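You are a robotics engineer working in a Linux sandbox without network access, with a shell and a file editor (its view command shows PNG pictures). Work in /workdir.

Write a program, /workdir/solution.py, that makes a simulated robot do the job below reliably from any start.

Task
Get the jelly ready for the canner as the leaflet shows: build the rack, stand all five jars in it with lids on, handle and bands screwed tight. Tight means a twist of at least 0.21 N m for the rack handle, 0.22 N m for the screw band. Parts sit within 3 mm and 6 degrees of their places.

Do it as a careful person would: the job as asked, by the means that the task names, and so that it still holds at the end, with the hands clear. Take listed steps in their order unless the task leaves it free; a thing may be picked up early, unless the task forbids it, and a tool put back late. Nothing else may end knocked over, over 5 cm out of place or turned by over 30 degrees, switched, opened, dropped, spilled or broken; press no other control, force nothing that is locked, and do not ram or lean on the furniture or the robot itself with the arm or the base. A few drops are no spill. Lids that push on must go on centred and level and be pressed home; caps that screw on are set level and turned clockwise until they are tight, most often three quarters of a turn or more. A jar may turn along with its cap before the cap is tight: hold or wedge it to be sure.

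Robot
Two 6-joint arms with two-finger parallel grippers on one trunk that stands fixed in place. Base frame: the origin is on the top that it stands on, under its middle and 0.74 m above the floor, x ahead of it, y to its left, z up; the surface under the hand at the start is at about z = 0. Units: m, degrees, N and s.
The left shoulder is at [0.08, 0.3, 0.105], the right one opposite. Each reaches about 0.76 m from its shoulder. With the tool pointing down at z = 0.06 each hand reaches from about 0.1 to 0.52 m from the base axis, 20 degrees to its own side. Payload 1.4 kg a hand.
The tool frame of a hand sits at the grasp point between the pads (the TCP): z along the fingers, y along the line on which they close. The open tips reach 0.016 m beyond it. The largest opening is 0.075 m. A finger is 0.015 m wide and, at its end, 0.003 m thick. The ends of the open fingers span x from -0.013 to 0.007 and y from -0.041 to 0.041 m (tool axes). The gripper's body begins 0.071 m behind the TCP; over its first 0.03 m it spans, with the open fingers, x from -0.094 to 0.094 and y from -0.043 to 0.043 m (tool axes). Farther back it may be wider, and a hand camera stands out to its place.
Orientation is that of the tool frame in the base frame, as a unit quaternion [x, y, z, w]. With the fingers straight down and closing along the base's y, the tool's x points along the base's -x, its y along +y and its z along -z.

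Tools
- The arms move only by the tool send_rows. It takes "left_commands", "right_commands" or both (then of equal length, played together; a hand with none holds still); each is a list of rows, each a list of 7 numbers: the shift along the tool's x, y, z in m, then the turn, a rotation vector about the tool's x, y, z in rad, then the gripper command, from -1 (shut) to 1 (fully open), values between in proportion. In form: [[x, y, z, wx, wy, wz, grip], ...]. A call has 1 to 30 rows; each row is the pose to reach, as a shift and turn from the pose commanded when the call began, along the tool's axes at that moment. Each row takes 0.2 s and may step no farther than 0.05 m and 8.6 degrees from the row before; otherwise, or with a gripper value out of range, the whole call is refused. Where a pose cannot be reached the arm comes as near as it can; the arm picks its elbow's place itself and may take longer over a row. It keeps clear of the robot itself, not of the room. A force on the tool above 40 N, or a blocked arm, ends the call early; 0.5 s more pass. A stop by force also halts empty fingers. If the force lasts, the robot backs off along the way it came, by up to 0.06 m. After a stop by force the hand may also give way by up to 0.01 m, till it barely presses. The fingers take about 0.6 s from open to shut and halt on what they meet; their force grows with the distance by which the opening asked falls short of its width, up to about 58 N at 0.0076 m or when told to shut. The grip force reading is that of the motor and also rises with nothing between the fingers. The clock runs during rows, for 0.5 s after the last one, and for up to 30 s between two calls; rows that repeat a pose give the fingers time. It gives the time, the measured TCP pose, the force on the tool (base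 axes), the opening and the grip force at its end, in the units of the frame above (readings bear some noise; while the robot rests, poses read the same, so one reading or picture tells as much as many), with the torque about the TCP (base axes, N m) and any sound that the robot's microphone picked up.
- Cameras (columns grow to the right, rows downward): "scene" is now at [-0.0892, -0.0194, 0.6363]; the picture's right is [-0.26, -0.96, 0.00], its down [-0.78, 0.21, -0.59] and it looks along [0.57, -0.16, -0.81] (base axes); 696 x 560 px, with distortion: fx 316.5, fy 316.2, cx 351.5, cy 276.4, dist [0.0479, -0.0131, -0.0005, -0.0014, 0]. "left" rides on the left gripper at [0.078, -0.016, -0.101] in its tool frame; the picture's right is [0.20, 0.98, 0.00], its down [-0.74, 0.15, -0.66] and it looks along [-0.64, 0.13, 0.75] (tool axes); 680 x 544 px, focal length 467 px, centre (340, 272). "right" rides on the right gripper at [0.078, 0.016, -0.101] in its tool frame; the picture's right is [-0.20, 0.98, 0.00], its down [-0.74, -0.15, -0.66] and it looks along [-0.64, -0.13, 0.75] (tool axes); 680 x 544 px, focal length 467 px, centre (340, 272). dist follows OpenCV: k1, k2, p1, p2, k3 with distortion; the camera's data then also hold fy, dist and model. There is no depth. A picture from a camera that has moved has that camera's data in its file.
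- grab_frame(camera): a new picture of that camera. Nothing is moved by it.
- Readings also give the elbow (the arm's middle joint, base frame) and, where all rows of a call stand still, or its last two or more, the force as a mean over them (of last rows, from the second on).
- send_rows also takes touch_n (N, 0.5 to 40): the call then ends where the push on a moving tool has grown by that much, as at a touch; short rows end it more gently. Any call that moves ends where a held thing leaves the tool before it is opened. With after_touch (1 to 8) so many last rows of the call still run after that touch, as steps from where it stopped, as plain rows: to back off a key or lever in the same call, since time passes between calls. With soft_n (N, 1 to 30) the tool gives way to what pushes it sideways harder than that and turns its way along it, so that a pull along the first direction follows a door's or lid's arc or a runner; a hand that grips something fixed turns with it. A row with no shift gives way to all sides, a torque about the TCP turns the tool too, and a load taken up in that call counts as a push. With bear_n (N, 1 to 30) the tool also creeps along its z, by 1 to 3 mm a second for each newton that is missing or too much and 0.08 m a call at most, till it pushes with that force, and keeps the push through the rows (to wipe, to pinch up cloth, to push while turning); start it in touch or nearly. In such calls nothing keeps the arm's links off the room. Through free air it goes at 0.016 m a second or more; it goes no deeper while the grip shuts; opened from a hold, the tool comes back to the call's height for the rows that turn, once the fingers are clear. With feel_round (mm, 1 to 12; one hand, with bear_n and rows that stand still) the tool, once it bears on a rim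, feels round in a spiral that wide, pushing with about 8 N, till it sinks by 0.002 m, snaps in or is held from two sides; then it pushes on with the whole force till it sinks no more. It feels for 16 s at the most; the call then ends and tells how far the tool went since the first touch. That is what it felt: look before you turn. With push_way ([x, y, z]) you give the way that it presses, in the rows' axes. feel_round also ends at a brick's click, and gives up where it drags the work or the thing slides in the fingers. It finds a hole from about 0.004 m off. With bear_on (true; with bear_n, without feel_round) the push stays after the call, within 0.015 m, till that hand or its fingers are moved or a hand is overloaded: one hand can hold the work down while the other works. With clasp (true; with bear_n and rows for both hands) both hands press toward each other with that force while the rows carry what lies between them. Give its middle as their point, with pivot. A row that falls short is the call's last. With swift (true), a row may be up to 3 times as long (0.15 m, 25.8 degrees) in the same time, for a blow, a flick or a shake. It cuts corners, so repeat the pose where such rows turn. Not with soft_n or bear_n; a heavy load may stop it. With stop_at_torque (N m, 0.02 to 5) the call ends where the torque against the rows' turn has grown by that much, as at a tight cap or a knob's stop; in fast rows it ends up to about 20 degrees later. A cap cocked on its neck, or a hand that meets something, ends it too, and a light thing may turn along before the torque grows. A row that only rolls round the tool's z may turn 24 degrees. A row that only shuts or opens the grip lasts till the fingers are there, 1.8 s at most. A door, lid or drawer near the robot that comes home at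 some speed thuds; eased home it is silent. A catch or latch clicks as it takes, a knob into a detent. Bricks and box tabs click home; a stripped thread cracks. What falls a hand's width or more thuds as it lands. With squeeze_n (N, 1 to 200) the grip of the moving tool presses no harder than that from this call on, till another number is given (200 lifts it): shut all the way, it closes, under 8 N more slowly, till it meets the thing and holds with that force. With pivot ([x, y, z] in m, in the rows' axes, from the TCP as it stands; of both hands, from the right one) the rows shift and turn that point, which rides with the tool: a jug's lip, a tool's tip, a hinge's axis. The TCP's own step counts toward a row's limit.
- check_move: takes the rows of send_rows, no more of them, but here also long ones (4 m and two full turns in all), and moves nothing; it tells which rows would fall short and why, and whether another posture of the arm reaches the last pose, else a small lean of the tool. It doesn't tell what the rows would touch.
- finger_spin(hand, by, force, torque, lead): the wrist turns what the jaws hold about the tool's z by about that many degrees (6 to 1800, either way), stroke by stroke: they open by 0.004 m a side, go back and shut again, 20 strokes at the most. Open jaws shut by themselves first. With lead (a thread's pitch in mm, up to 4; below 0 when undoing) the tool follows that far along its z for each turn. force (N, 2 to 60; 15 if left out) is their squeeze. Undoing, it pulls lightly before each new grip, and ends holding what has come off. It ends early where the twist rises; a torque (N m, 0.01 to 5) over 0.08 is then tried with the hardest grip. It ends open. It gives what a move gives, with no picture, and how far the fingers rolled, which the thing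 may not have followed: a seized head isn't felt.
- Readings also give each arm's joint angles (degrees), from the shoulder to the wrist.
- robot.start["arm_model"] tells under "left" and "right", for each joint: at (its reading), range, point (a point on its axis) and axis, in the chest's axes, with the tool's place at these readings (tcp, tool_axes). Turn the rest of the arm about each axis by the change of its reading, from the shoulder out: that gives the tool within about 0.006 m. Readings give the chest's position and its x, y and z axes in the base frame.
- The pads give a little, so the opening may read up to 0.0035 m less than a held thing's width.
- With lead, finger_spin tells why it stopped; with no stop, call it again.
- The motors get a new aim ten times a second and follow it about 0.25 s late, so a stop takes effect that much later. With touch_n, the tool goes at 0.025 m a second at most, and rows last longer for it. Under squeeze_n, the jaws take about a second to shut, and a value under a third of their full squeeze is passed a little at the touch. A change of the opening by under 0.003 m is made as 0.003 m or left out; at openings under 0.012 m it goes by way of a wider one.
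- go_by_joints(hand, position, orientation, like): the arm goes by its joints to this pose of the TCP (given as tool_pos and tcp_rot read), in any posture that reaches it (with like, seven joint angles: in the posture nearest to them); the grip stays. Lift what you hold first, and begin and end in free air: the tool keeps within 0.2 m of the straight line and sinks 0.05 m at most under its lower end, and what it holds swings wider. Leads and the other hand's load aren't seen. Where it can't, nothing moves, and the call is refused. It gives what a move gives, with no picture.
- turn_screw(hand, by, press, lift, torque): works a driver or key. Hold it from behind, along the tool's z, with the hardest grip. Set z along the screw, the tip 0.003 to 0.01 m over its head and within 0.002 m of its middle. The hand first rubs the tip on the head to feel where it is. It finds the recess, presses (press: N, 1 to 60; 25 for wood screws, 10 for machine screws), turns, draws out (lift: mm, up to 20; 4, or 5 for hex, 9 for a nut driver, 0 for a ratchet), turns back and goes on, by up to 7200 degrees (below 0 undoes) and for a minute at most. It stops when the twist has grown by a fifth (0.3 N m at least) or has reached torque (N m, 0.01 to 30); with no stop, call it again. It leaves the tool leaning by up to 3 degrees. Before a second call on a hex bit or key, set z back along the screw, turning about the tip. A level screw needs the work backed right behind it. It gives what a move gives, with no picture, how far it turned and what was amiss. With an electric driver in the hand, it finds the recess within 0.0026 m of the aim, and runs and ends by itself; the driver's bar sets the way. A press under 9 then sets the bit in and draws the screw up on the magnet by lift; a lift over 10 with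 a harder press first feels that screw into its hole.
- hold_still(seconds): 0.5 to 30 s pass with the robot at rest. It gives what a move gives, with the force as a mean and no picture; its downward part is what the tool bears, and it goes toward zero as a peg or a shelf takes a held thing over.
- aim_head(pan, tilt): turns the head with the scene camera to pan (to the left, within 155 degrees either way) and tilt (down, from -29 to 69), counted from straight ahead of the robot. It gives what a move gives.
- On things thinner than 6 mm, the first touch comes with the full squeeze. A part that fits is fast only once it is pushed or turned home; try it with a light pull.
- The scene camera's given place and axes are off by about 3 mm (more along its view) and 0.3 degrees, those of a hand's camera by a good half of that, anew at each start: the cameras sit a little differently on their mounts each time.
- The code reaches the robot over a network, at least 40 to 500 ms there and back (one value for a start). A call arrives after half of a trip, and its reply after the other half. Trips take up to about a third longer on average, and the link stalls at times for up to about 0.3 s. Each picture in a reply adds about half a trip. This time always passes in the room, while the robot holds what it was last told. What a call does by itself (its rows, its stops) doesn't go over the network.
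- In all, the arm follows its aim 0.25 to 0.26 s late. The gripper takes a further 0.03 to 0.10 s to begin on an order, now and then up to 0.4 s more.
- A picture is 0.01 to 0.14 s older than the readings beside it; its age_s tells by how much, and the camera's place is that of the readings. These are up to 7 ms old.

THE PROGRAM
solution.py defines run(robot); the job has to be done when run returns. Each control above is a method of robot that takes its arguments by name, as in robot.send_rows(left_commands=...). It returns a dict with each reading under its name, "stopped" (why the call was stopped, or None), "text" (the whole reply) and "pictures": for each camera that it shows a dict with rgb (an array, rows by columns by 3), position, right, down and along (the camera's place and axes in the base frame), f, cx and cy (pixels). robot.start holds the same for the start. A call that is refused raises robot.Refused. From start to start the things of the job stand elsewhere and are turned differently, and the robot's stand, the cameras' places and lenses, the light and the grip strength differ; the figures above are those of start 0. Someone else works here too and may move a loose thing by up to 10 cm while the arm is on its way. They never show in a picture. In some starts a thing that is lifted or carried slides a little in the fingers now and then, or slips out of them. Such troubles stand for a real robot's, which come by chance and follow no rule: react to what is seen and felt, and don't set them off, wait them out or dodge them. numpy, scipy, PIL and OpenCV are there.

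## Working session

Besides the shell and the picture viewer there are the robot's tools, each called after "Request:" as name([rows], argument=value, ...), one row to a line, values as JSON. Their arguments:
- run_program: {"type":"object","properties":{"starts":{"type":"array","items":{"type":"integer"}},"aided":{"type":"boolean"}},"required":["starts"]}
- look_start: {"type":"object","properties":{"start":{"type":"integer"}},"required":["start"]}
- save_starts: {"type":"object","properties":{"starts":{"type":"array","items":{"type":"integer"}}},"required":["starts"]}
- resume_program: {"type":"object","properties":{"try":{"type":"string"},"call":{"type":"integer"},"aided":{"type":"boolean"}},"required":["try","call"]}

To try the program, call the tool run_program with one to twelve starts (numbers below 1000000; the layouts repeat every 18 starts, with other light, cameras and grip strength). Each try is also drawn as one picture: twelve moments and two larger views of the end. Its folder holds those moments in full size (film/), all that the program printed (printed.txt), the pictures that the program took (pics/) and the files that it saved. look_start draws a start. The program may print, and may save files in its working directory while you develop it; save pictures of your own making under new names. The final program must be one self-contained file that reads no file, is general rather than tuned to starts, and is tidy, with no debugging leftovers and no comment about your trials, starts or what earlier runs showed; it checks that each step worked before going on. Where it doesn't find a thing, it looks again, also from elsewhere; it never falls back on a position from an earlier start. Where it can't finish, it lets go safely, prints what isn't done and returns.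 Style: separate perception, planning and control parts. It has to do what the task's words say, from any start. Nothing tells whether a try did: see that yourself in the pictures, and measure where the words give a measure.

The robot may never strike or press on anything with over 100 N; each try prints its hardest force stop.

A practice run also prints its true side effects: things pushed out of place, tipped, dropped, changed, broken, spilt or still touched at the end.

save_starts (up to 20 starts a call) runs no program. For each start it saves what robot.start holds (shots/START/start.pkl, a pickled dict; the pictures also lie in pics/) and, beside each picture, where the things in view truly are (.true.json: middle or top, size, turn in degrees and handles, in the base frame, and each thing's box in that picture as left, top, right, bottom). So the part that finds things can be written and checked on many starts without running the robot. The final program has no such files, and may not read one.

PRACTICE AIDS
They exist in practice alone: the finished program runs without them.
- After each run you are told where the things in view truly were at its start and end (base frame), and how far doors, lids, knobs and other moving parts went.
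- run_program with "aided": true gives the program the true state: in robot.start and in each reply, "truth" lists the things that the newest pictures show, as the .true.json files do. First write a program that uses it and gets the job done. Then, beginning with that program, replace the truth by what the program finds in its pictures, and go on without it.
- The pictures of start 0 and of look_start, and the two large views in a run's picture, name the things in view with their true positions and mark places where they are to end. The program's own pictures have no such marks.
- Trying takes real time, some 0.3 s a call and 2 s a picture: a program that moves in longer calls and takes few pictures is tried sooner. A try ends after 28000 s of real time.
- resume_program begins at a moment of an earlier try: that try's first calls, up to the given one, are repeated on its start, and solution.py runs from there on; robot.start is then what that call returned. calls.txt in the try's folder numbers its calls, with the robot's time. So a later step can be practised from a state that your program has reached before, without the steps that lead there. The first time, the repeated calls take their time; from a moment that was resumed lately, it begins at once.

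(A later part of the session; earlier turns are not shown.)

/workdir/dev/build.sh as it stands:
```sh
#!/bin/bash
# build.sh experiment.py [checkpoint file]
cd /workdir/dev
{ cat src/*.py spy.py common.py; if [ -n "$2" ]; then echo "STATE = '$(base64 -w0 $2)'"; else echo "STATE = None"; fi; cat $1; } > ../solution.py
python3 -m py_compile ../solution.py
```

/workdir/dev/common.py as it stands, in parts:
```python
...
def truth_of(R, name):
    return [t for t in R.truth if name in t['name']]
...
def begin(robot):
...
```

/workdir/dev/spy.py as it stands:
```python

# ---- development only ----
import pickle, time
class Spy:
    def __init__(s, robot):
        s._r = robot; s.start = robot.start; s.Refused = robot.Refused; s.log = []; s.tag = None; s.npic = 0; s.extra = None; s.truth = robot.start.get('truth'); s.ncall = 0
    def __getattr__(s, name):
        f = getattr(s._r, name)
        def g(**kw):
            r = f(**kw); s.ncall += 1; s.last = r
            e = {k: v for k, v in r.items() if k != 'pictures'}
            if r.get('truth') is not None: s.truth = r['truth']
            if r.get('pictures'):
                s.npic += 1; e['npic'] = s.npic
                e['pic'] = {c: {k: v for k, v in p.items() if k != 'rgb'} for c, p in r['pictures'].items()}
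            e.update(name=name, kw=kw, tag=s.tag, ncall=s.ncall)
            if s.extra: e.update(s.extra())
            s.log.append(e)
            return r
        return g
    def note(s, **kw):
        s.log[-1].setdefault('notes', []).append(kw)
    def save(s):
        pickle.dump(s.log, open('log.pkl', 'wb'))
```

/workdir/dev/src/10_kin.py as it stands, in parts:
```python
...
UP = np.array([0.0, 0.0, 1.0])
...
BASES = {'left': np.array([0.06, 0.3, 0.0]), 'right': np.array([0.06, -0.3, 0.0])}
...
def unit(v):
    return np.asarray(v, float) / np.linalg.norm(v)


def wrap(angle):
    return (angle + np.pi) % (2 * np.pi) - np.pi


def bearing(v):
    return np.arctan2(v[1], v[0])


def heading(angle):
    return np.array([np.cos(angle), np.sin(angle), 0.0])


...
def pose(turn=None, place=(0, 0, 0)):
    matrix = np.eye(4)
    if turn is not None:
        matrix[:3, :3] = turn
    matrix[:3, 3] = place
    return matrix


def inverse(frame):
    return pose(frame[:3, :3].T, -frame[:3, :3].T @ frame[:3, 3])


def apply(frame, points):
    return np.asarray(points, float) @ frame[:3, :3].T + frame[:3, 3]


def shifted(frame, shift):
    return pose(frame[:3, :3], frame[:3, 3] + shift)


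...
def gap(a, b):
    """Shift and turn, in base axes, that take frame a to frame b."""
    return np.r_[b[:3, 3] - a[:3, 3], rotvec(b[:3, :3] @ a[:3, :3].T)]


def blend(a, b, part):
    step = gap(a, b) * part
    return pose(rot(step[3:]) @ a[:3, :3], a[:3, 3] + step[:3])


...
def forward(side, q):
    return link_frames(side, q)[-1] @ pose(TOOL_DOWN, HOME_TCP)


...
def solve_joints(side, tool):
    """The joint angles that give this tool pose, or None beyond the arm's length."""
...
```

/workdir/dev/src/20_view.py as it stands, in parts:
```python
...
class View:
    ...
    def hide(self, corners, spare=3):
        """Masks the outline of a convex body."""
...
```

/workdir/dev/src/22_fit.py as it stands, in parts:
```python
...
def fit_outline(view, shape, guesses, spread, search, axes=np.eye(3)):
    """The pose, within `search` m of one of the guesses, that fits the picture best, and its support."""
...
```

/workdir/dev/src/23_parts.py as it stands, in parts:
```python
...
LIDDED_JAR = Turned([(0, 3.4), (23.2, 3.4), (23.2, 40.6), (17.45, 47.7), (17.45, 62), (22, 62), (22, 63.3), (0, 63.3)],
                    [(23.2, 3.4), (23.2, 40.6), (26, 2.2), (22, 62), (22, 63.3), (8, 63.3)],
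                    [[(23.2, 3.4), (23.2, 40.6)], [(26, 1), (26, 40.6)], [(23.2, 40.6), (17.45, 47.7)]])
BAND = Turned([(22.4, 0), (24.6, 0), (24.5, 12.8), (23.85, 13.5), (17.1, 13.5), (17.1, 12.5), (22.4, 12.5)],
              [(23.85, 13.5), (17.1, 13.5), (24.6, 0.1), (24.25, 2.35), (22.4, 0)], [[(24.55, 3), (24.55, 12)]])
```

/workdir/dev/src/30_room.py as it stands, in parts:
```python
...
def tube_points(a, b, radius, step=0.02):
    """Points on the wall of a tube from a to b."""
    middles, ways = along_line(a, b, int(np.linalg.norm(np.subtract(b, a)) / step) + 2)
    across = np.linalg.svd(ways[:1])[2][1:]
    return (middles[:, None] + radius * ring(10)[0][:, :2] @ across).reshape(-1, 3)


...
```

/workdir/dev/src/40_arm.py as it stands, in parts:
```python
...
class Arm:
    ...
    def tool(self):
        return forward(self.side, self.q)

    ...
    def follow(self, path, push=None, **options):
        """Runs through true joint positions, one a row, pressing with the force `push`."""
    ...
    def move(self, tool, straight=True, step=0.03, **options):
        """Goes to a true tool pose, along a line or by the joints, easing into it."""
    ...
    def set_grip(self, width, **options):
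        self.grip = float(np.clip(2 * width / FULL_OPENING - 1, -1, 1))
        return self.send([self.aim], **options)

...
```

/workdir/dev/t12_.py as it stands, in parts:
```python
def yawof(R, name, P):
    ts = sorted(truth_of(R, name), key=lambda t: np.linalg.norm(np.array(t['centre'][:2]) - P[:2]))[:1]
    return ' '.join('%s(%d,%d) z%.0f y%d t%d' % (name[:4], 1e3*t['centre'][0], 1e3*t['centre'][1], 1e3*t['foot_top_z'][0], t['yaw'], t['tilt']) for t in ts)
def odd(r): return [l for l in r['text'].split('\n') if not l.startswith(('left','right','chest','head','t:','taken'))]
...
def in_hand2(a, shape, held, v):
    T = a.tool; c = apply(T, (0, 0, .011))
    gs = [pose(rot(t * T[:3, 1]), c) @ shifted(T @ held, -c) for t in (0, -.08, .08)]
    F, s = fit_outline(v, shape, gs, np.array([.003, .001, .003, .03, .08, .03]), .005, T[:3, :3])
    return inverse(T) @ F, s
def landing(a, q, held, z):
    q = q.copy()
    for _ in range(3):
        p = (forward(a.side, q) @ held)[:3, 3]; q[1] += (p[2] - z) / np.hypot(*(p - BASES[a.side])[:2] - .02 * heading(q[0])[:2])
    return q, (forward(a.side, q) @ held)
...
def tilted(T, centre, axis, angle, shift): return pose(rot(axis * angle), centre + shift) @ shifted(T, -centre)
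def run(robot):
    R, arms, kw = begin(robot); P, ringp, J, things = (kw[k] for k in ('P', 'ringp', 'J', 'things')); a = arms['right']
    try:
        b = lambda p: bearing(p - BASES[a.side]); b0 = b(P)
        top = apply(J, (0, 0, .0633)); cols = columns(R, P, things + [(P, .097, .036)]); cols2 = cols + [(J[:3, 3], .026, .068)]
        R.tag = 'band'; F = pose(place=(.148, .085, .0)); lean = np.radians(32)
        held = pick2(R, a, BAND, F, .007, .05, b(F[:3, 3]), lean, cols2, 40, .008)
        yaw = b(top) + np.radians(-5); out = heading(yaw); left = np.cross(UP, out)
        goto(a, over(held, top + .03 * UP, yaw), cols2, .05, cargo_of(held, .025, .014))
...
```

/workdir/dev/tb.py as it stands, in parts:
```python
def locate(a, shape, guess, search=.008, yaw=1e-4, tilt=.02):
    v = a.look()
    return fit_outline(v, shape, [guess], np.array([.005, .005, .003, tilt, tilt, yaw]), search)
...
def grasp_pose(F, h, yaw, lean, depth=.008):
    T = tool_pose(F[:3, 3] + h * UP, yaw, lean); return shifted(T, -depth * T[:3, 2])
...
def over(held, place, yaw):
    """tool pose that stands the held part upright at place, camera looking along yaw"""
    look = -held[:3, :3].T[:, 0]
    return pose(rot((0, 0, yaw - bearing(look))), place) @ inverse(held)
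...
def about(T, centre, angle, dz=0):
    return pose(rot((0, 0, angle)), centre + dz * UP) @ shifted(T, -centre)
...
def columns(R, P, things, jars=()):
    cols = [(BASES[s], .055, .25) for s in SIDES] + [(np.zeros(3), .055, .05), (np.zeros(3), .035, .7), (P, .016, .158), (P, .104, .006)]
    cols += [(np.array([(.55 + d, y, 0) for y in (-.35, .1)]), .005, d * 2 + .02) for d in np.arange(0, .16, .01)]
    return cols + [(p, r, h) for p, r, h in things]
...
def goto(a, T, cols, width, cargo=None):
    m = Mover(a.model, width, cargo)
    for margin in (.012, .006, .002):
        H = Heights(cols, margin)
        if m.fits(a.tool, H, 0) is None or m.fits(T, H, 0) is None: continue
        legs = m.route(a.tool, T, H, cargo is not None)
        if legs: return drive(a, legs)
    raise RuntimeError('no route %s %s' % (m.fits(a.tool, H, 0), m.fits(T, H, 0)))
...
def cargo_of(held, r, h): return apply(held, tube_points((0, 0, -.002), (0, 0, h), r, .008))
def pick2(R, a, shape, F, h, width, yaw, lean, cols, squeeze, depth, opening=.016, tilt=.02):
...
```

Request:
resume_program(try="023_start2", call=199, aided=true)

```text
start 2: the program ran to its end; ended at 804 s after 335 calls; force stops 0; side effects: jr band1 is still touched; jr glass2 is still touched; picture: runs/030_start2/film.png
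truly, at the start (base frame, m): canning rack plate middle [0.345, -0.128, 0.026], turned -2.0 degrees; rack spacer middle [0.394, -0.289, 0.021], turned 89.0 degrees; jar divider middle [0.396, -0.416, 0.015], turned -90.0 degrees; small jelly jar middle [0.472, 0.253, 0.039], turned -90.0 degrees; flat jar lid middle [0.397, 0.077, 0.019], turned -90.0 degrees; small jelly jar middle [0.472, 0.165, 0.039], turned -90.0 degrees; flat jar lid middle [0.322, 0.253, 0.019], turned -90.0 degrees; small jelly jar middle [0.472, 0.077, 0.039], turned -90.0 degrees; flat jar lid middle [0.322, 0.165, 0.019], turned -90.0 degrees; small jelly jar middle [0.397, 0.253, 0.039], turned -90.0 degrees; flat jar lid middle [0.322, 0.077, 0.019], turned -90.0 degrees; small jelly jar middle [0.397, 0.165, 0.039], turned -90.0 degrees; flat jar lid middle [0.247, 0.253, 0.019], turned -90.0 degrees; rack handle middle [0.476, -0.528, 0.064], turned -90.0 degrees; screw band middle [0.199, 0.17, 0.012], turned 175.0 degrees; screw band middle [0.15, 0.085, 0.007], turned -103.0 degrees
truly, at the end (base frame, m): canning rack plate middle [0.346, -0.128, 0.026], turned -1.0 degrees; rack spacer middle [0.346, -0.128, 0.019], turned 120.0 degrees; jar divider middle [0.349, -0.123, 0.039], turned -36.0 degrees; small jelly jar middle [0.472, 0.253, 0.039], turned -90.0 degrees; flat jar lid middle [0.396, 0.076, 0.019], turned -90.0 degrees; small jelly jar middle [0.472, 0.165, 0.039], turned -90.0 degrees; flat jar lid middle [0.322, 0.253, 0.019], turned -90.0 degrees; small jelly jar middle [0.282, -0.147, 0.037], turned -167.0 degrees; flat jar lid middle [0.322, 0.165, 0.019], turned -90.0 degrees; small jelly jar middle [0.397, 0.253, 0.039], turned -90.0 degrees; flat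 jar lid middle [0.283, -0.147, 0.067], turned 169.0 degrees; small jelly jar middle [0.397, 0.165, 0.039], turned -90.0 degrees; flat jar lid middle [0.247, 0.253, 0.019], turned -90.0 degrees; rack handle middle [0.346, -0.128, 0.102], turned -42.0 degrees; screw band middle [0.199, 0.17, 0.012], turned 175.0 degrees; screw band middle [0.282, -0.147, 0.064], turned 75.0 degrees
[]
push 12 w 0.049 [3.7 0.7 5. ] [ 278.  -147.9   61.8] tilt [ 0.2 -0.5]
  0 got -0.1 Tz 0.02 Fz 10.4 dz -1.0 band(282,-150) z61 y110 t0 jell(282,-150) z6 y-108 t0 []
  30 got -29.4 Tz 0.11 Fz 6.0 dz -1.3 band(282,-149) z61 y80 t0 jell(283,-149) z6 y-110 t0 []
  60 got -59.3 Tz 0.06 Fz 9.6 dz -1.8 band(283,-149) z61 y50 t0 jell(282,-149) z6 y-110 t0 []
push 20 w 0.049 [3.5 1.  2.9] [ 278.3 -148.    61.2] tilt [ 0.1 -0.5]
  0 got -0.1 Tz -0.01 Fz 19.6 dz -4.2 band(283,-150) z61 y50 t0 jell(283,-150) z6 y-111 t0 []
  30 got -29.3 Tz 0.07 Fz 13.7 dz -4.7 band(283,-150) z60 y21 t0 jell(283,-150) z6 y-111 t0 []
  60 got -58.5 Tz 0.02 Fz 15.5 dz -5.8 band(283,-149) z60 y-8 t0 jell(283,-149) z6 y-112 t0 []
push 20 w 0.049 [3.4 0.  3.8] [ 278.6 -148.2   60.7] tilt [ 0.  -0.4]
  0 got 0.0 Tz 0.00 Fz 18.3 dz -4.9 band(283,-151) z60 y-9 t0 jell(283,-151) z6 y-112 t0 []
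  30 got -29.1 Tz 0.10 Fz 12.8 dz -4.4 band(283,-150) z60 y-38 t0 jell(283,-150) z6 y-113 t0 []
  60 got -59.3 Tz 0.08 Fz 14.8 dz -5.4 band(283,-150) z60 y-68 t0 jell(283,-150) z6 y-113 t0 []
push 30 w 0.049 [2.  0.9 0.6] [ 278.7 -148.5   59.4] tilt [-0.1 -0.2]
  0 got -0.2 Tz -0.03 Fz 26.9 dz -10.9 band(283,-150) z59 y-66 t0 jell(283,-150) z6 y-113 t0 []
  30 got -28.7 Tz 0.10 Fz 17.3 dz -12.5 band(282,-148) z59 y-92 t0 jell(282,-148) z6 y-137 t0 []
  60 got -58.3 Tz 0.10 Fz 21.7 dz -12.0 band(282,-148) z59 y-121 t0 jell(281,-148) z6 y-167 t0 []
push 30 w 0.0476 [3.2 1.7 2.9] [ 278.8 -146.8   59.7] tilt [ 0.1 -0. ]
  0 got -0.2 Tz -0.01 Fz 24.4 dz -11.9 band(284,-149) z59 y-115 t0 jell(284,-149) z6 y-162 t0 []
  30 got -29.0 Tz 0.08 Fz 20.4 dz -10.5 band(284,-149) z59 y-145 t0 jell(284,-149) z6 y-162 t0 []
  60 got -59.4 Tz 0.05 Fz 21.6 dz -10.7 band(284,-149) z59 y-175 t0 jell(284,-149) z6 y-163 t0 []
push 30 w 0.0484 [1.4 1.6 3.1] [ 280. -148.   59.] tilt [ 0.1 -0.1]
  0 got -0.5 Tz 0.02 Fz 27.2 dz -8.1 band(284,-149) z59 y-176 t0 jell(284,-149) z6 y-159 t0 []
  30 got -28.8 Tz 0.11 Fz 20.9 dz -8.0 band(284,-148) z58 y156 t0 jell(284,-148) z6 y-160 t0 []
  60 got -59.1 Tz 0.04 Fz 24.5 dz -9.1 band(284,-148) z58 y126 t0 jell(284,-148) z6 y-160 t0 []
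push 30 w 0.049 [0.2 0.  0.8] [ 279.  -146.8   58.5] tilt [ 0.  -0.2]
  0 got 0.0 Tz 0.01 Fz 23.7 dz -10.4 band(283,-148) z58 y136 t0 jell(283,-148) z6 y-149 t0 []
  30 got -29.3 Tz 0.04 Fz 19.4 dz -10.6 band(283,-147) z58 y105 t0 jell(283,-147) z6 y-149 t0 []
  60 got -58.4 Tz 0.17 Fz 23.4 dz -10.8 band(282,-147) z58 y75 t0 jell(282,-147) z6 y-167 t0 []
```

```bash
cd /workdir; head -32 runs/030_start2/printed.txt | cut -c1-220
```

```text
 seen [145.6  85.1   3.2] tilt [ 0.  -0.6] 0.7
 seen [144.9  84.1   3.1] tilt [ 0.3 -0.5] 0.71
 at [ 0.8 -2.9  2. ]
 grip 0.049 36.1 None [1.9 2.7 4.3]
 held [ 5.  -1.3  0.7] [-0.1  0.9 -0. ] 0.73 None
p 0 0 0.80 0.58 2 [-0.2 -0.3] [-3.2 -1.8 -1.   0.3] end [-0.  -0.4 -2.2] band(280,-150) z66 y-152 t1 lid(280,-150) z66 y-122 t0
p 0.7 0 0.80 0.59 2 [-0.   0.2] [-1.   0.1  1.5  2.9] end [2.4 0.6 0.4] band(282,-149) z69 y-151 t0 lid(281,-150) z65 y-121 t0
p -0.7 0 0.77 0.63 9 [-0.  0.] [-0.9 -0.6  0.5 -1.3 -1.6 -0.8] end [-0.4 -1.3 -6.3] band(280,-151) z62 y-154 t2 lid(280,-150) z65 y-122 t2
p 0 0.7 0.77 0.40 10 [0.2 1.1] [-2.3 -0.9 -1.2 -1.2 -1.8 -0.5] end [-0.8  0.8 -6. ] band(279,-151) z62 y-154 t1 lid(279,-150) z66 y-122 t1
p 0 -0.7 0.74 0.37 10 [ 2.  -1.2] [-2.2 -2.1 -2.2 -1.8 -0.7  0.8] end [-0.8  2.7 -4.7] band(279,-148) z61 y-136 t4 lid(279,-148) z65 y-104 t4
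p 1.3 0 0.78 0.39 10 [1.2 0. ] [-2.5 -1.6 -1.7 -2.3 -1.3  0.2] end [-0.   2.4 -5.3] band(280,-150) z62 y-144 t3 lid(280,-149) z65 y-112 t3
p 0 -1.3 0.78 0.30 10 [1.8 0. ] [-1.  -2.1 -1.3 -1.  -1.6 -0.1] end [ 0.1  0.1 -5.6] band(279,-150) z62 y-143 t2 lid(279,-150) z65 y-111 t2
p -1.3 0 0.76 0.32 10 [-0.   2.5] [-0.9 -0.2 -0.8 -0.2 -0.2  0.6] end [ 2.2 -3.  -4.9] band(281,-154) z62 y-158 t4 lid(282,-154) z65 y-126 t4
t 0 0 0.79 0.31 None None None end [ 0.5 -0.3 -5.4] band(280,-152) z63 y-150 t1 lid(280,-151) z66 y-118 t1
t 1.5 0 0.75 0.30 None None None end [ 2.4  0.3 -5.2] band(282,-152) z63 y-150 t1 lid(282,-151) z66 y-118 t1
t -1.5 0 0.76 0.28 None None None end [ 0.4  0.3 -3.5] band(280,-152) z65 y-150 t0 lid(280,-151) z69 y-118 t0
t 0 1.5 0.75 0.26 None None None end [-0.2  0.9 -5.9] band(280,-151) z63 y-150 t0 lid(280,-151) z66 y-118 t0
t 0 -1.5 0.70 0.27 None None None end [ 1.8 -0.6 -4.8] band(281,-152) z64 y-150 t1 lid(281,-152) z67 y-118 t1
p 0 0 0.73 0.25 10 [-0.8  2.5] [1.6 0.2 0.4 1.  0.4 1.7] end [ 4.8 -2.2 -3.8] band(285,-155) z60 y-163 t9 lid(285,-155) z64 y-131 t9
p 0 0 0.71 0.25 10 [-3.9 -1.9] [21.8 23.3 24.5 25.9] end [26.  14.9 23.4] band(305,-136) z91 y-154 t4 lid(306,-136) z95 y-122 t4
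p 0 0 0.73 0.27 5 [ 0.1 -0.1] [-1.1 -1.5 -1.2  0.  -1.   0.5] end [ 1.   0.2 -5. ] band(282,-150) z62 y-152 t4 lid(282,-151) z65 y-120 t4
CP band 432
  0 got 0.1 Tz 0.03 Fz 3.9 dz -0.5 band(282,-150) z62 y-152 t3 jell(280,-151) z5 y-99 t3 []
  20 got -18.9 Tz 0.09 Fz 3.3 dz -1.5 band(283,-149) z62 y-171 t2 jell(282,-149) z6 y-105 t2 []
  40 got -39.1 Tz 0.07 Fz 3.5 dz -1.9 band(283,-149) z62 y169 t2 jell(282,-149) z6 y-107 t2 []
push 12 w 0.049 [3.  2.9 1.6] [ 278.  -147.7   62. ] tilt [ 0.1 -0. ]
  0 got 0.1 Tz 0.07 Fz 12.0 dz -1.2 band(282,-149) z62 y169 t0 jell(282,-149) z6 y-107 t0 []
  30 got -29.8 Tz 0.05 Fz 8.6 dz -1.5 band(282,-149) z62 y139 t0 jell(282,-149) z6 y-108 t0 []
  60 got -59.3 Tz 0.08 Fz 9.5 dz -1.9 band(282,-149) z61 y110 t0 jell(282,-149) z6 y-108 t0 []
push 12 w 0.049 [3.7 0.7 5. ] [ 278.  -147.9   61.8] tilt [ 0.2 -0.5]
  0 got -0.1 Tz 0.02 Fz 10.4 dz -1.0 band(282,-150) z61 y110 t0 jell(282,-150) z6 y-108 t0 []
  30 got -29.4 Tz 0.11 Fz 6.0 dz -1.3 band(282,-149) z61 y80 t0 jell(283,-149) z6 y-110 t0 []
```

```bash
cd /workdir/dev; python3 - <<'EOF'
s=open('t12_.py').read()
head=s[:s.index('def run(robot)')]
open('tc.py','w').write(head)
open('t13_.py','w').write('''
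def near(R, name, P): return sorted(truth_of(R, name), key=lambda t: np.linalg.norm(np.array(t['centre'][:2]) - P[:2]))[0]
def run(robot):
    R, arms, kw = begin(robot); P, ringp, J, things = (kw[k] for k in ('P', 'ringp', 'J', 'things')); a = arms['right']
    try:
        b = lambda p: bearing(p - BASES[a.side]); b0 = b(P)
        top = apply(J, (0, 0, .0633)); cols = columns(R, P, things + [(P, .097, .036)]); cols2 = cols + [(J[:3, 3], .026, .068)]
        R.tag = 'band'; F = pose(place=(.148, .085, .0)); lean = np.radians(32)
        held = pick2(R, a, BAND, F, .007, .05, b(F[:3, 3]), lean, cols2, 25, .008)
        yaw = b(top) + np.radians(15); out = heading(yaw); left = np.cross(UP, out)
        goto(a, over(held, top + .03 * UP, yaw), cols2, .05, cargo_of(held, .025, .014))
        def look():
            nonlocal held, J, top
            v = a.look(); held, s = in_hand2(a, BAND, held, v); v.hide(apply(a.tool @ held, tube_points((0, 0, -.002), (0, 0, .016), .0255)))
            J2, s2 = fit_outline(v, LIDDED_JAR, [pose(place=J[:3, 3] * (1, 1, 0) + .006 * UP)], np.array([.003, .003, .001, .01, .01, 1e-4]), .005)
            if s2 > .4: J = J2
            top = apply(J, (0, 0, .0633)); return '%.2f %.2f' % (s, s2)
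        look()
        for mode, ox, oy in [('t', 0, 1), ('t', 0, 0), ('t', 0, 0), ('t', 0, 0)]:
            q = solve_joints(a.side, over(held, top, yaw)); a.move(forward(a.side, landing(a, q, held, top[2] + .022)[0]), step=.015)
            s = look(); goal = top + (out * ox + left * oy) / 1000
            T = over(held, goal, yaw); th = np.radians(9); n = miss = lag = None
            keys = [tilted(T, goal, left, -th, -out * .0025 + .008 * UP), tilted(T, goal, left, -th, -out * .0025 + .0008 * UP), tilted(T, goal, left, -th, out * .0025 + .0005 * UP), shifted(T, out * .002 - .003 * UP), shifted(T, -.007 * UP)]
            a.move(keys[0], step=.01)
            for k0, k1 in zip(keys, keys[1:]):
                a.follow([solve_joints(a.side, blend(k0, k1, t)) for t in (.25, .5, .75, 1)]); print('   ', gap(k1, a.tool)[:3] * 1e3, yawof(R, 'band', top), yawof(R, 'lid', top), yawof(R, 'jelly', top))
            e = ((a.tool @ held)[:3, 3] - top) * 1e3; a.look()
            print(mode, ox, oy, s, 'end', e)
            if e[2] < -4.5: break
            a.move(shifted(a.tool, .012 * UP), step=.006)
        else: return
        def turn(angles, push):
            T = a.tool; c = apply(T, (0, 0, .008)); j0, b0 = near(R, 'jelly', top)['yaw'], near(R, 'band', top)['yaw']; tz = []; last = 0
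            a.follow([solve_joints(a.side, T)] * 3, push=push)
            for d in angles:
                a.follow([solve_joints(a.side, about(T, c, -t)) for t in np.radians(np.linspace(last, d, int(abs(d - last) / 7) + 2)[1:])], push=push); last = d
                tz.append(a.torque[2] + np.cross(a.tool[:3, 3] - c, a.force)[2])
                if a.stopped: print(a.stopped); break
            dj, db = (np.degrees(wrap(np.radians(near(R, n, top)['yaw'] - x))) for n, x in (('jelly', j0), ('band', b0)))
            print(' push', push, 'F', a.force, 'Tz', ' '.join('%.2f' % t for t in tz), 'band %.0f jar %.0f' % (db, dj), gap(T, a.tool)[:3] * 1e3, yawof(R, 'band', top), yawof(R, 'jelly', top), yawof(R, 'plate', top))
            return dj
        def regrip(start, squeeze):
            nonlocal top
            a.follow([a.q] * 2, push=np.zeros(3)); a.set_grip(.058)
            T = a.tool; a.follow([solve_joints(a.side, about(T, top, t)) for t in np.linspace(0, b(top) + np.radians(start) - bearing(-T[:3, 0]), 9)[1:]])
            F, s = locate(a, BAND, pose(place=top - .008 * UP))
            if s < .5 or np.linalg.norm(F[:2, 3] - top[:2]) > .008: raise RuntimeError('lost')
            top = F[:3, 3] + .008 * UP
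            G = grasp_pose(F, .008, b(top) + np.radians(start), lean, .008); a.move(shifted(G, .008 * UP), step=.01); a.move(G, step=.01); a.set_grip(0, squeeze_n=squeeze)
        turn((20, 40, 60), -6 * UP)
        for k in range(10):
            regrip(15, 40)
            if turn((20, 40, 60), -10 * UP) < -20: break
        inward = unit((P - top) * (1, 1, 0))
        for push, side in ((0, 0), (10, 0), (20, 0), (30, 0), (38, 0), (20, 8), (30, 8), (30, 14), (30, -14), (34, 18)):
            regrip(0, 60); turn((6, 12, 18, 24, 30), -push * UP + side * inward)
    finally:
        R.save()
''')
EOF
cat tb.py tc.py t13_.py > t13.py; ./build.sh t13.py ../runs/023_start2/cp_lid.pkl
```

```text
(no output)
```

Request:
resume_program(try="023_start2", call=199, aided=true)

```text
start 2: the program ran to its end; ended at 678 s after 242 calls; force stops 0; side effects: jr band1 is still touched; picture: runs/031_start2/film.png
truly, at the start (base frame, m): canning rack plate middle [0.345, -0.128, 0.026], turned -2.0 degrees; rack spacer middle [0.394, -0.289, 0.021], turned 89.0 degrees; jar divider middle [0.396, -0.416, 0.015], turned -90.0 degrees; small jelly jar middle [0.472, 0.253, 0.039], turned -90.0 degrees; flat jar lid middle [0.397, 0.077, 0.019], turned -90.0 degrees; small jelly jar middle [0.472, 0.165, 0.039], turned -90.0 degrees; flat jar lid middle [0.322, 0.253, 0.019], turned -90.0 degrees; small jelly jar middle [0.472, 0.077, 0.039], turned -90.0 degrees; flat jar lid middle [0.322, 0.165, 0.019], turned -90.0 degrees; small jelly jar middle [0.397, 0.253, 0.039], turned -90.0 degrees; flat jar lid middle [0.322, 0.077, 0.019], turned -90.0 degrees; small jelly jar middle [0.397, 0.165, 0.039], turned -90.0 degrees; flat jar lid middle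 [0.247, 0.253, 0.019], turned -90.0 degrees; rack handle middle [0.476, -0.528, 0.064], turned -90.0 degrees; screw band middle [0.199, 0.17, 0.012], turned 175.0 degrees; screw band middle [0.15, 0.085, 0.007], turned -103.0 degrees
truly, at the end (base frame, m): canning rack plate middle [0.347, -0.127, 0.026], turned -2.0 degrees; jar divider middle [0.35, -0.122, 0.039], turned -37.0 degrees; small jelly jar middle [0.472, 0.253, 0.039], turned -90.0 degrees; flat jar lid middle [0.396, 0.076, 0.019], turned -90.0 degrees; small jelly jar middle [0.472, 0.165, 0.039], turned -90.0 degrees; flat jar lid middle [0.322, 0.253, 0.019], turned -90.0 degrees; small jelly jar middle [0.284, -0.145, 0.037], turned -122.0 degrees; flat jar lid middle [0.322, 0.165, 0.019], turned -90.0 degrees; small jelly jar middle [0.397, 0.253, 0.039], turned -90.0 degrees; flat jar lid middle [0.284, -0.144, 0.067], turned -145.0 degrees; small jelly jar middle [0.397, 0.165, 0.039], turned -90.0 degrees; flat jar lid middle [0.247, 0.253, 0.019], turned -90.0 degrees; rack handle middle [0.347, -0.127, 0.102], turned -43.0 degrees; screw band middle [0.199, 0.17, 0.012], turned 175.0 degrees; screw band middle [0.285, -0.145, 0.064], turned 113.0 degrees; screw band middle [0.2, -0.343, 0.015], turned -7.0 degrees
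.] F [-2.  -3.7  8.8] Tz 0.11 0.10 0.13 band -59 jar -1 [-1.7  4.  -1.9] band(282,-148) z59 y-128 t0 jell(282,-148) z6 y-107 t0 plat(344,-129) z0 y-1 t0
 push [ -0.  -0. -10.] F [-1.5 -3.6  8.9] Tz 0.13 0.11 0.12 band -59 jar 0 [-2.5  5.7 -1.6] band(282,-148) z58 y173 t0 jell(282,-148) z6 y-107 t0 plat(344,-129) z0 y-1 t0
 push [ -0.  -0. -10.] F [-2.8 -3.6  9. ] Tz 0.15 0.12 0.13 band -58 jar -16 [-2.4  5.2 -1.5] band(282,-148) z57 y114 t0 jell(282,-148) z6 y-123 t0 plat(344,-129) z0 y-1 t0
 push [ -0.  -0. -10.] F [-1.9 -2.3  8.4] Tz 0.12 0.13 0.07 band -59 jar -59 [-2.3  4.6 -1.4] band(282,-148) z57 y55 t0 jell(282,-148) z6 y178 t0 plat(344,-129) z0 y-1 t0
 push [0. 0. 0.] F [-0.3 -2.1 -0.6] Tz 0.11 0.12 0.10 0.08 0.08 band -30 jar -30 [-0.6  2.4 -0.2] band(282,-148) z57 y26 t0 jell(282,-148) z6 y149 t0 plat(344,-129) z0 y-1 t0
 push [  0.   0. -10.] F [-1.8 -4.   8. ] Tz 0.19 0.02 0.13 0.19 0.14 band -30 jar -29 [-1.3  2.4 -1.1] band(282,-147) z57 y-4 t0 jell(282,-147) z6 y119 t0 plat(345,-129) z0 y-1 t0
 push [  0.   0. -20.] F [-3.4 -5.9 18.4] Tz 0.18 0.16 0.17 0.26 0.17 band -29 jar -29 [-2.1  1.7 -5. ] band(282,-147) z57 y-33 t0 jell(282,-147) z6 y90 t0 plat(345,-128) z0 y-1 t0
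 push [  0.   0. -30.] F [-4.4 -6.5 25. ] Tz 0.22 0.23 0.30 0.28 0.18 band -32 jar -31 [-3.9  2.  -9.4] band(282,-146) z57 y-65 t0 jell(282,-147) z6 y59 t0 plat(345,-128) z0 y-1 t0
 push [  0.   0. -38.] F [-6.5 -8.7 31.8] Tz 0.42 0.38 0.19 0.27 0.34 band -32 jar -31 [ -5.7   0.9 -10.5] band(283,-146) z57 y-97 t0 jell(283,-146) z6 y27 t0 plat(345,-128) z0 y-1 t0
 push [  7.7   2.3 -20. ] F [-5.6 -4.6 14.1] Tz 0.16 0.15 0.18 0.18 0.15 band -30 jar -30 [ 0.2  0.4 -3.7] band(284,-146) z57 y-127 t0 jell(284,-146) z6 y-3 t0 plat(345,-128) z0 y-1 t0
 push [  7.7   2.3 -30. ] F [-8.8 -4.5 23.3] Tz 0.19 0.32 0.18 0.26 0.18 band -29 jar -29 [-1.4  0.9 -5.5] band(284,-146) z57 y-156 t0 jell(284,-146) z6 y-32 t0 plat(346,-128) z0 y-1 t0
 push [ 13.4   4.  -30. ] F [-10.3  -4.6  21.6] Tz 0.27 0.15 0.30 0.19 0.20 band -30 jar -29 [-0.8  1.1 -4.9] band(284,-145) z57 y174 t0 jell(284,-145) z6 y-61 t0 plat(346,-127) z0 y-1 t0
 push [-13.4  -4.  -30. ] F [-0.3 -7.3 26.6] Tz 0.22 0.27 0.36 0.27 0.33 band -29 jar -29 [-8.8  0.7 -9.6] band(281,-145) z57 y145 t0 jell(281,-145) z6 y-91 t0 plat(346,-127) z0 y-2 t0
 push [ 17.2   5.2 -34. ] F [-8.1 -3.8 19.6] Tz 0.23 0.16 0.14 0.22 0.17 band -32 jar -32 [ 2.6 -1.1 -5.5] band(285,-145) z57 y113 t0 jell(284,-145) z6 y-122 t0 plat(347,-127) z0 y-2 t0
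```

```bash
cd /workdir; head -24 runs/031_start2/printed.txt | cut -c1-220
```

```text
 seen [145.7  85.2   2.5] tilt [-0.1 -0.5] 0.69
 seen [145.   84.4   3.3] tilt [ 0.2 -0.5] 0.69
 at [ 0.1 -1.5  2.1]
 grip 0.0493 25.4 None [0.3 1.8 2.5]
 held [ 2.8 -0.4 -0.1] [-0.3  0.3  0. ] 0.75 None
    [1.3 2.1 1.8] band(279,-149) z68 y-131 t8 lid(281,-149) z65 y-120 t1 jell(280,-150) z6 y-101 t0
    [1.3 0.8 0.4] band(282,-147) z68 y-130 t6 lid(283,-147) z65 y-119 t2 jell(281,-148) z6 y-101 t0
    [2.1 1.3 0.8] band(283,-146) z66 y-131 t3 lid(283,-147) z65 y-120 t4 jell(281,-148) z6 y-101 t0
    [-0.1  0.1  0.8] band(280,-149) z62 y-132 t3 lid(280,-148) z65 y-123 t3 jell(280,-150) z6 y-101 t3
t 0 1 0.78 0.60 end [-0.7  0.8 -6.1]
 push [-0. -0. -6.] F [-0.5 -3.7  3.8] Tz 0.10 0.13 0.12 band -60 jar -3 [-0.2  4.  -1.4] band(282,-148) z62 y168 t1 jell(281,-148) z6 y-104 t1 plat(344,-129) z0 y-1 t0
 push [ -0.  -0. -10.] F [-4.2 -3.7  8.3] Tz 0.14 0.15 0.16 band -59 jar 0 [-2.2  6.3 -2. ] band(282,-148) z61 y109 t0 jell(282,-148) z6 y-104 t0 plat(344,-129) z0 y-1 t0
 push [ -0.  -0. -10.] F [-2.1 -3.2  9.3] Tz 0.16 0.11 0.11 band -60 jar -1 [-2.1  5.6 -1.6] band(282,-148) z60 y49 t0 jell(282,-148) z6 y-105 t0 plat(344,-129) z0 y-1 t0
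 push [ -0.  -0. -10.] F [-1.9 -4.2  8.8] Tz 0.14 0.14 0.11 band -59 jar -1 [-2.6  5.4 -2. ] band(282,-148) z60 y-10 t0 jell(282,-148) z6 y-106 t0 plat(344,-129) z0 y-1 t0
 push [ -0.  -0. -10.] F [-1.2 -3.5  9.1] Tz 0.14 0.12 0.09 band -59 jar 0 [-2.4  5.9 -1.8] band(282,-148) z59 y-69 t0 jell(282,-148) z6 y-106 t0 plat(344,-129) z0 y-1 t0
 push [ -0.  -0. -10.] F [-2.  -3.7  8.8] Tz 0.11 0.10 0.13 band -59 jar -1 [-1.7  4.  -1.9] band(282,-148) z59 y-128 t0 jell(282,-148) z6 y-107 t0 plat(344,-129) z0 y-1 t0
 push [ -0.  -0. -10.] F [-1.5 -3.6  8.9] Tz 0.13 0.11 0.12 band -59 jar 0 [-2.5  5.7 -1.6] band(282,-148) z58 y173 t0 jell(282,-148) z6 y-107 t0 plat(344,-129) z0 y-1 t0
 push [ -0.  -0. -10.] F [-2.8 -3.6  9. ] Tz 0.15 0.12 0.13 band -58 jar -16 [-2.4  5.2 -1.5] band(282,-148) z57 y114 t0 jell(282,-148) z6 y-123 t0 plat(344,-129) z0 y-1 t0
 push [ -0.  -0. -10.] F [-1.9 -2.3  8.4] Tz 0.12 0.13 0.07 band -59 jar -59 [-2.3  4.6 -1.4] band(282,-148) z57 y55 t0 jell(282,-148) z6 y178 t0 plat(344,-129) z0 y-1 t0
 push [0. 0. 0.] F [-0.3 -2.1 -0.6] Tz 0.11 0.12 0.10 0.08 0.08 band -30 jar -30 [-0.6  2.4 -0.2] band(282,-148) z57 y26 t0 jell(282,-148) z6 y149 t0 plat(344,-129) z0 y-1 t0
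 push [  0.   0. -10.] F [-1.8 -4.   8. ] Tz 0.19 0.02 0.13 0.19 0.14 band -30 jar -29 [-1.3  2.4 -1.1] band(282,-147) z57 y-4 t0 jell(282,-147) z6 y119 t0 plat(345,-129) z0 y-1 t0
 push [  0.   0. -20.] F [-3.4 -5.9 18.4] Tz 0.18 0.16 0.17 0.26 0.17 band -29 jar -29 [-2.1  1.7 -5. ] band(282,-147) z57 y-33 t0 jell(282,-147) z6 y90 t0 plat(345,-128) z0 y-1 t0
 push [  0.   0. -30.] F [-4.4 -6.5 25. ] Tz 0.22 0.23 0.30 0.28 0.18 band -32 jar -31 [-3.9  2.  -9.4] band(282,-146) z57 y-65 t0 jell(282,-147) z6 y59 t0 plat(345,-128) z0 y-1 t0
 push [  0.   0. -38.] F [-6.5 -8.7 31.8] Tz 0.42 0.38 0.19 0.27 0.34 band -32 jar -31 [ -5.7   0.9 -10.5] band(283,-146) z57 y-97 t0 jell(283,-146) z6 y27 t0 plat(345,-128) z0 y-1 t0
```

```bash
cd /workdir/dev; python3 - <<'EOF'
s=open('t13_.py').read()
s=s.replace("for mode, ox, oy in [('t', 0, 1), ('t', 0, 0)","for mode, ox, oy in [('t', 1.2, -1), ('t', 0, 0)")
s=s.replace("turn((20, 40, 60), -10 * UP)","turn((60,), -10 * UP)")
i=s.index("        inward = unit")
s=s[:i]+'''        regrip(0, 60); Tr = a.tool; a.move(shifted(Tr, .05 * UP), step=.015); held = inverse(Tr) @ pose(place=top * (1, 1, 0) + .006 * UP)
        print('lifted', yawof(R, 'jelly', top), a.force)
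        for spot in ((.30, -.36, .008), (.19, -.16, 0)):
            spot = np.array(spot); T = over(held, spot, b(spot) + .3)
            goto(a, shifted(T, .02 * UP), cols, .05, cargo_of(held, .027, .062)); a.move(T, step=.01); top = spot + .059 * UP; a.look()
            for push in (0, 10, 20, 30, 36):
                turn((4, 8, 12, 16), -push * UP); a.follow([a.q] * 2, push=np.zeros(3)); print(odd(R.last)); a.set_grip(.058); a.move(T, step=.01); a.set_grip(0, squeeze_n=60)
            a.move(shifted(T, .02 * UP), step=.01)
    finally:
        R.save()
'''
open('t14_.py','w').write(s)
EOF
cat tb.py tc.py t14_.py > t14.py; ./build.sh t14.py ../runs/023_start2/cp_lid.pkl
```

```text
(no output)
```

Request:
resume_program(try="023_start2", call=199, aided=true)

```text
start 2: the program crashed; ended at 580 s after 155 calls; force stops 0; side effects: none; picture: runs/032_start2/film.png
truly, at the start (base frame, m): canning rack plate middle [0.345, -0.128, 0.026], turned -2.0 degrees; rack spacer middle [0.394, -0.289, 0.021], turned 89.0 degrees; jar divider middle [0.396, -0.416, 0.015], turned -90.0 degrees; small jelly jar middle [0.472, 0.253, 0.039], turned -90.0 degrees; flat jar lid middle [0.397, 0.077, 0.019], turned -90.0 degrees; small jelly jar middle [0.472, 0.165, 0.039], turned -90.0 degrees; flat jar lid middle [0.322, 0.253, 0.019], turned -90.0 degrees; small jelly jar middle [0.472, 0.077, 0.039], turned -90.0 degrees; flat jar lid middle [0.322, 0.165, 0.019], turned -90.0 degrees; small jelly jar middle [0.397, 0.253, 0.039], turned -90.0 degrees; flat jar lid middle [0.322, 0.077, 0.019], turned -90.0 degrees; small jelly jar middle [0.397, 0.165, 0.039], turned -90.0 degrees; flat jar lid middle [0.247, 0.253, 0.019], turned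 -90.0 degrees; rack handle middle [0.476, -0.528, 0.064], turned -90.0 degrees; screw band middle [0.199, 0.17, 0.012], turned 175.0 degrees; screw band middle [0.15, 0.085, 0.007], turned -103.0 degrees
truly, at the end (base frame, m): canning rack plate middle [0.344, -0.129, 0.026], turned -1.0 degrees; rack spacer middle [0.344, -0.129, 0.019], turned 120.0 degrees; jar divider middle [0.348, -0.124, 0.039], turned -36.0 degrees; small jelly jar middle [0.472, 0.253, 0.039], turned -90.0 degrees; flat jar lid middle [0.396, 0.076, 0.019], turned -90.0 degrees; small jelly jar middle [0.472, 0.165, 0.039], turned -90.0 degrees; flat jar lid middle [0.322, 0.253, 0.019], turned -90.0 degrees; small jelly jar middle [0.326, -0.353, 0.039], turned 68.0 degrees; flat jar lid middle [0.322, 0.165, 0.019], turned -90.0 degrees; small jelly jar middle [0.397, 0.253, 0.039], turned -90.0 degrees; flat jar lid middle [0.325, -0.353, 0.069], turned 48.0 degrees; small jelly jar middle [0.397, 0.165, 0.039], turned -90.0 degrees; flat jar lid middle [0.247, 0.253, 0.019], turned -90.0 degrees; rack handle middle [0.344, -0.129, 0.102], turned -42.0 degrees; screw band middle [0.199, 0.17, 0.012], turned 175.0 degrees; screw band middle [0.326, -0.353, 0.066], turned -59.0 degrees
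83,-149) z60 y-9 t0 jell(283,-149) z6 y-102 t0 plat(344,-129) z0 y-1 t0
 push [ -0.  -0. -10.] F [-0.9 -1.4  9.4] Tz 0.11 band -59 jar 0 [-1.7  4.2 -1.6] band(283,-149) z59 y-69 t0 jell(283,-149) z6 y-102 t0 plat(344,-129) z0 y-1 t0
 push [ -0.  -0. -10.] F [-2.4 -3.1  8.3] Tz 0.13 band -59 jar -2 [-2.4  5.4 -1.7] band(282,-148) z58 y-128 t0 jell(282,-148) z6 y-104 t0 plat(344,-129) z0 y-1 t0
 push [ -0.  -0. -10.] F [-2.4 -3.9  8.3] Tz 0.11 band -59 jar -2 [-1.6  3.7 -1.7] band(282,-148) z58 y173 t0 jell(282,-148) z6 y-106 t0 plat(344,-129) z0 y-1 t0
 push [ -0.  -0. -10.] F [-1.9 -5.6  9.3] Tz 0.13 band -59 jar -17 [-2.7  4.1 -1.7] band(282,-148) z57 y114 t0 jell(282,-148) z6 y-123 t0 plat(344,-129) z0 y-1 t0
 push [ -0.  -0. -10.] F [-3.1 -4.4  9.6] Tz 0.17 band -59 jar -59 [-2.5  5.  -1.5] band(282,-148) z57 y55 t0 jell(282,-148) z6 y178 t0 plat(345,-129) z0 y-1 t0
lifted jell(277,-152) z50 y178 t1 [ 0.8 -0.2 -4.1]
 push [0. 0. 0.] F [-4.7  0.5 -0.9] Tz 0.09 0.12 0.11 0.03 band -15 jar -15 [ 0.4  1.2 -0.2] band(302,-360) z59 y8 t1 jell(302,-360) z8 y131 t1 plat(344,-129) z0 y-1 t0
[]
 push [ -0.  -0. -10.] F [ 0.4 -1.7  4.1] Tz 0.10 0.15 0.09 0.07 band -15 jar -16 [ 2.8 -1.4 -1.2] band(305,-363) z59 y-8 t0 jell(306,-363) z8 y115 t0 plat(344,-129) z0 y-1 t0
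[]
 push [ -0.  -0. -20.] F [-1.9  0.1 13.3] Tz 0.31 0.26 0.11 0.12 band -15 jar -14 [ 1.4  2.8 -4.6] band(309,-360) z59 y-23 t0 jell(309,-360) z8 y102 t0 plat(344,-129) z0 y-1 t0
[]
 push [ -0.  -0. -30.] F [-3.2  0.1 20.2] Tz 0.14 0.16 0.11 0.11 band -2 jar -2 [-1.1  1.2 -7.9] band(310,-360) z59 y-25 t0 jell(310,-360) z8 y100 t0 plat(344,-129) z0 y-1 t0
[]
 push [ -0.  -0. -36.] F [-4.8  0.5 28. ] Tz 0.11 0.17 0.17 0.14 band -4 jar -1 [ -0.6   0.2 -11.5] band(317,-355) z59 y-19 t0 jell(317,-355) z8 y108 t0 plat(344,-129) z0 y-1 t0
[]
Traceback (most recent call last):
  File "solution.py", line 1152, in run
    goto(a, shifted(T, .02 * UP), cols, .05, cargo_of(held, .027, .062)); a.move(T, step=.01); top = spot + .059 * UP; a.look()
    ~~~~^^^^^^^^^^^^^^^^^^^^^^^^^^^^^^^^^^^^^^^^^^^^^^^^^^^^^^^^^^^^^^^^
  File "solution.py", line 1019, in goto
    raise RuntimeError('no route %s %s' % (m.fits(a.tool, H, 0), m.fits(T, H, 0)))
RuntimeError: no route [-0.4 -0.4  0.7 -0.8 -0.4 -0.5] None
```

```bash
cd /workdir; head -20 runs/032_start2/printed.txt | cut -c1-160
```

```text
 seen [146.1  84.8   2.8] tilt [-0.  -0.6] 0.71
 seen [145.6  84.6   3.8] tilt [ 0.2 -0.6] 0.68
 at [ 0.5 -1.9  1.5]
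 grip 0.0493 25.5 None [ 0.3 -1.1  1.7]
 held [ 1.2 -0.9  0.7] [ 0.1 -0.1 -0. ] 0.69 None
    [-0.6  0.  -1.9] band(279,-151) z64 y-131 t8 lid(280,-150) z66 y-122 t0 jell(280,-150) z6 y-101 t0
    [-1.2 -0.5 -3.4] band(282,-149) z62 y-131 t8 lid(282,-149) z66 y-121 t0 jell(281,-149) z6 y-101 t0
    [-1.5 -1.  -3. ] band(282,-149) z62 y-132 t1 lid(282,-149) z65 y-120 t1 jell(281,-149) z6 y-100 t1
    [-0.3  0.2  0.7] band(282,-149) z62 y-132 t1 lid(282,-150) z65 y-120 t1 jell(281,-149) z6 y-100 t1
t 1.2 -1 0.78 0.60 end [ 1.3  0.6 -6.3]
 push [-0. -0. -6.] F [-1.5 -2.8  4.8] Tz 0.05 0.12 0.13 band -59 jar -1 [-1.5  4.9 -0.9] band(282,-149) z62 y169 t0 jell(282,-149) z6 y-101 t0 plat(344,-129) z
 push [ -0.  -0. -10.] F [-2.  -2.9  8.9] Tz 0.11 band -59 jar 0 [-2.7  5.5 -1.9] band(282,-149) z61 y110 t0 jell(282,-149) z6 y-101 t0 plat(344,-129) z0 y-1 t0
 push [ -0.  -0. -10.] F [-0.8 -0.6  9.4] Tz 0.08 band -59 jar 0 [-1.7  4.1 -1.9] band(283,-149) z60 y50 t0 jell(283,-149) z6 y-101 t0 plat(344,-129) z0 y-1 t0
 push [ -0.  -0. -10.] F [-1.1 -3.7  8.3] Tz 0.15 band -59 jar -1 [-2.8  5.8 -1.7] band(283,-149) z60 y-9 t0 jell(283,-149) z6 y-102 t0 plat(344,-129) z0 y-1 t0
 push [ -0.  -0. -10.] F [-0.9 -1.4  9.4] Tz 0.11 band -59 jar 0 [-1.7  4.2 -1.6] band(283,-149) z59 y-69 t0 jell(283,-149) z6 y-102 t0 plat(344,-129) z0 y-1 t0
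 push [ -0.  -0. -10.] F [-2.4 -3.1  8.3] Tz 0.13 band -59 jar -2 [-2.4  5.4 -1.7] band(282,-148) z58 y-128 t0 jell(282,-148) z6 y-104 t0 plat(344,-129) z0 y-1 
 push [ -0.  -0. -10.] F [-2.4 -3.9  8.3] Tz 0.11 band -59 jar -2 [-1.6  3.7 -1.7] band(282,-148) z58 y173 t0 jell(282,-148) z6 y-106 t0 plat(344,-129) z0 y-1 t
 push [ -0.  -0. -10.] F [-1.9 -5.6  9.3] Tz 0.13 band -59 jar -17 [-2.7  4.1 -1.7] band(282,-148) z57 y114 t0 jell(282,-148) z6 y-123 t0 plat(344,-129) z0 y-1 
 push [ -0.  -0. -10.] F [-3.1 -4.4  9.6] Tz 0.17 band -59 jar -59 [-2.5  5.  -1.5] band(282,-148) z57 y55 t0 jell(282,-148) z6 y178 t0 plat(345,-129) z0 y-1 t0
lifted jell(277,-152) z50 y178 t1 [ 0.8 -0.2 -4.1]
```

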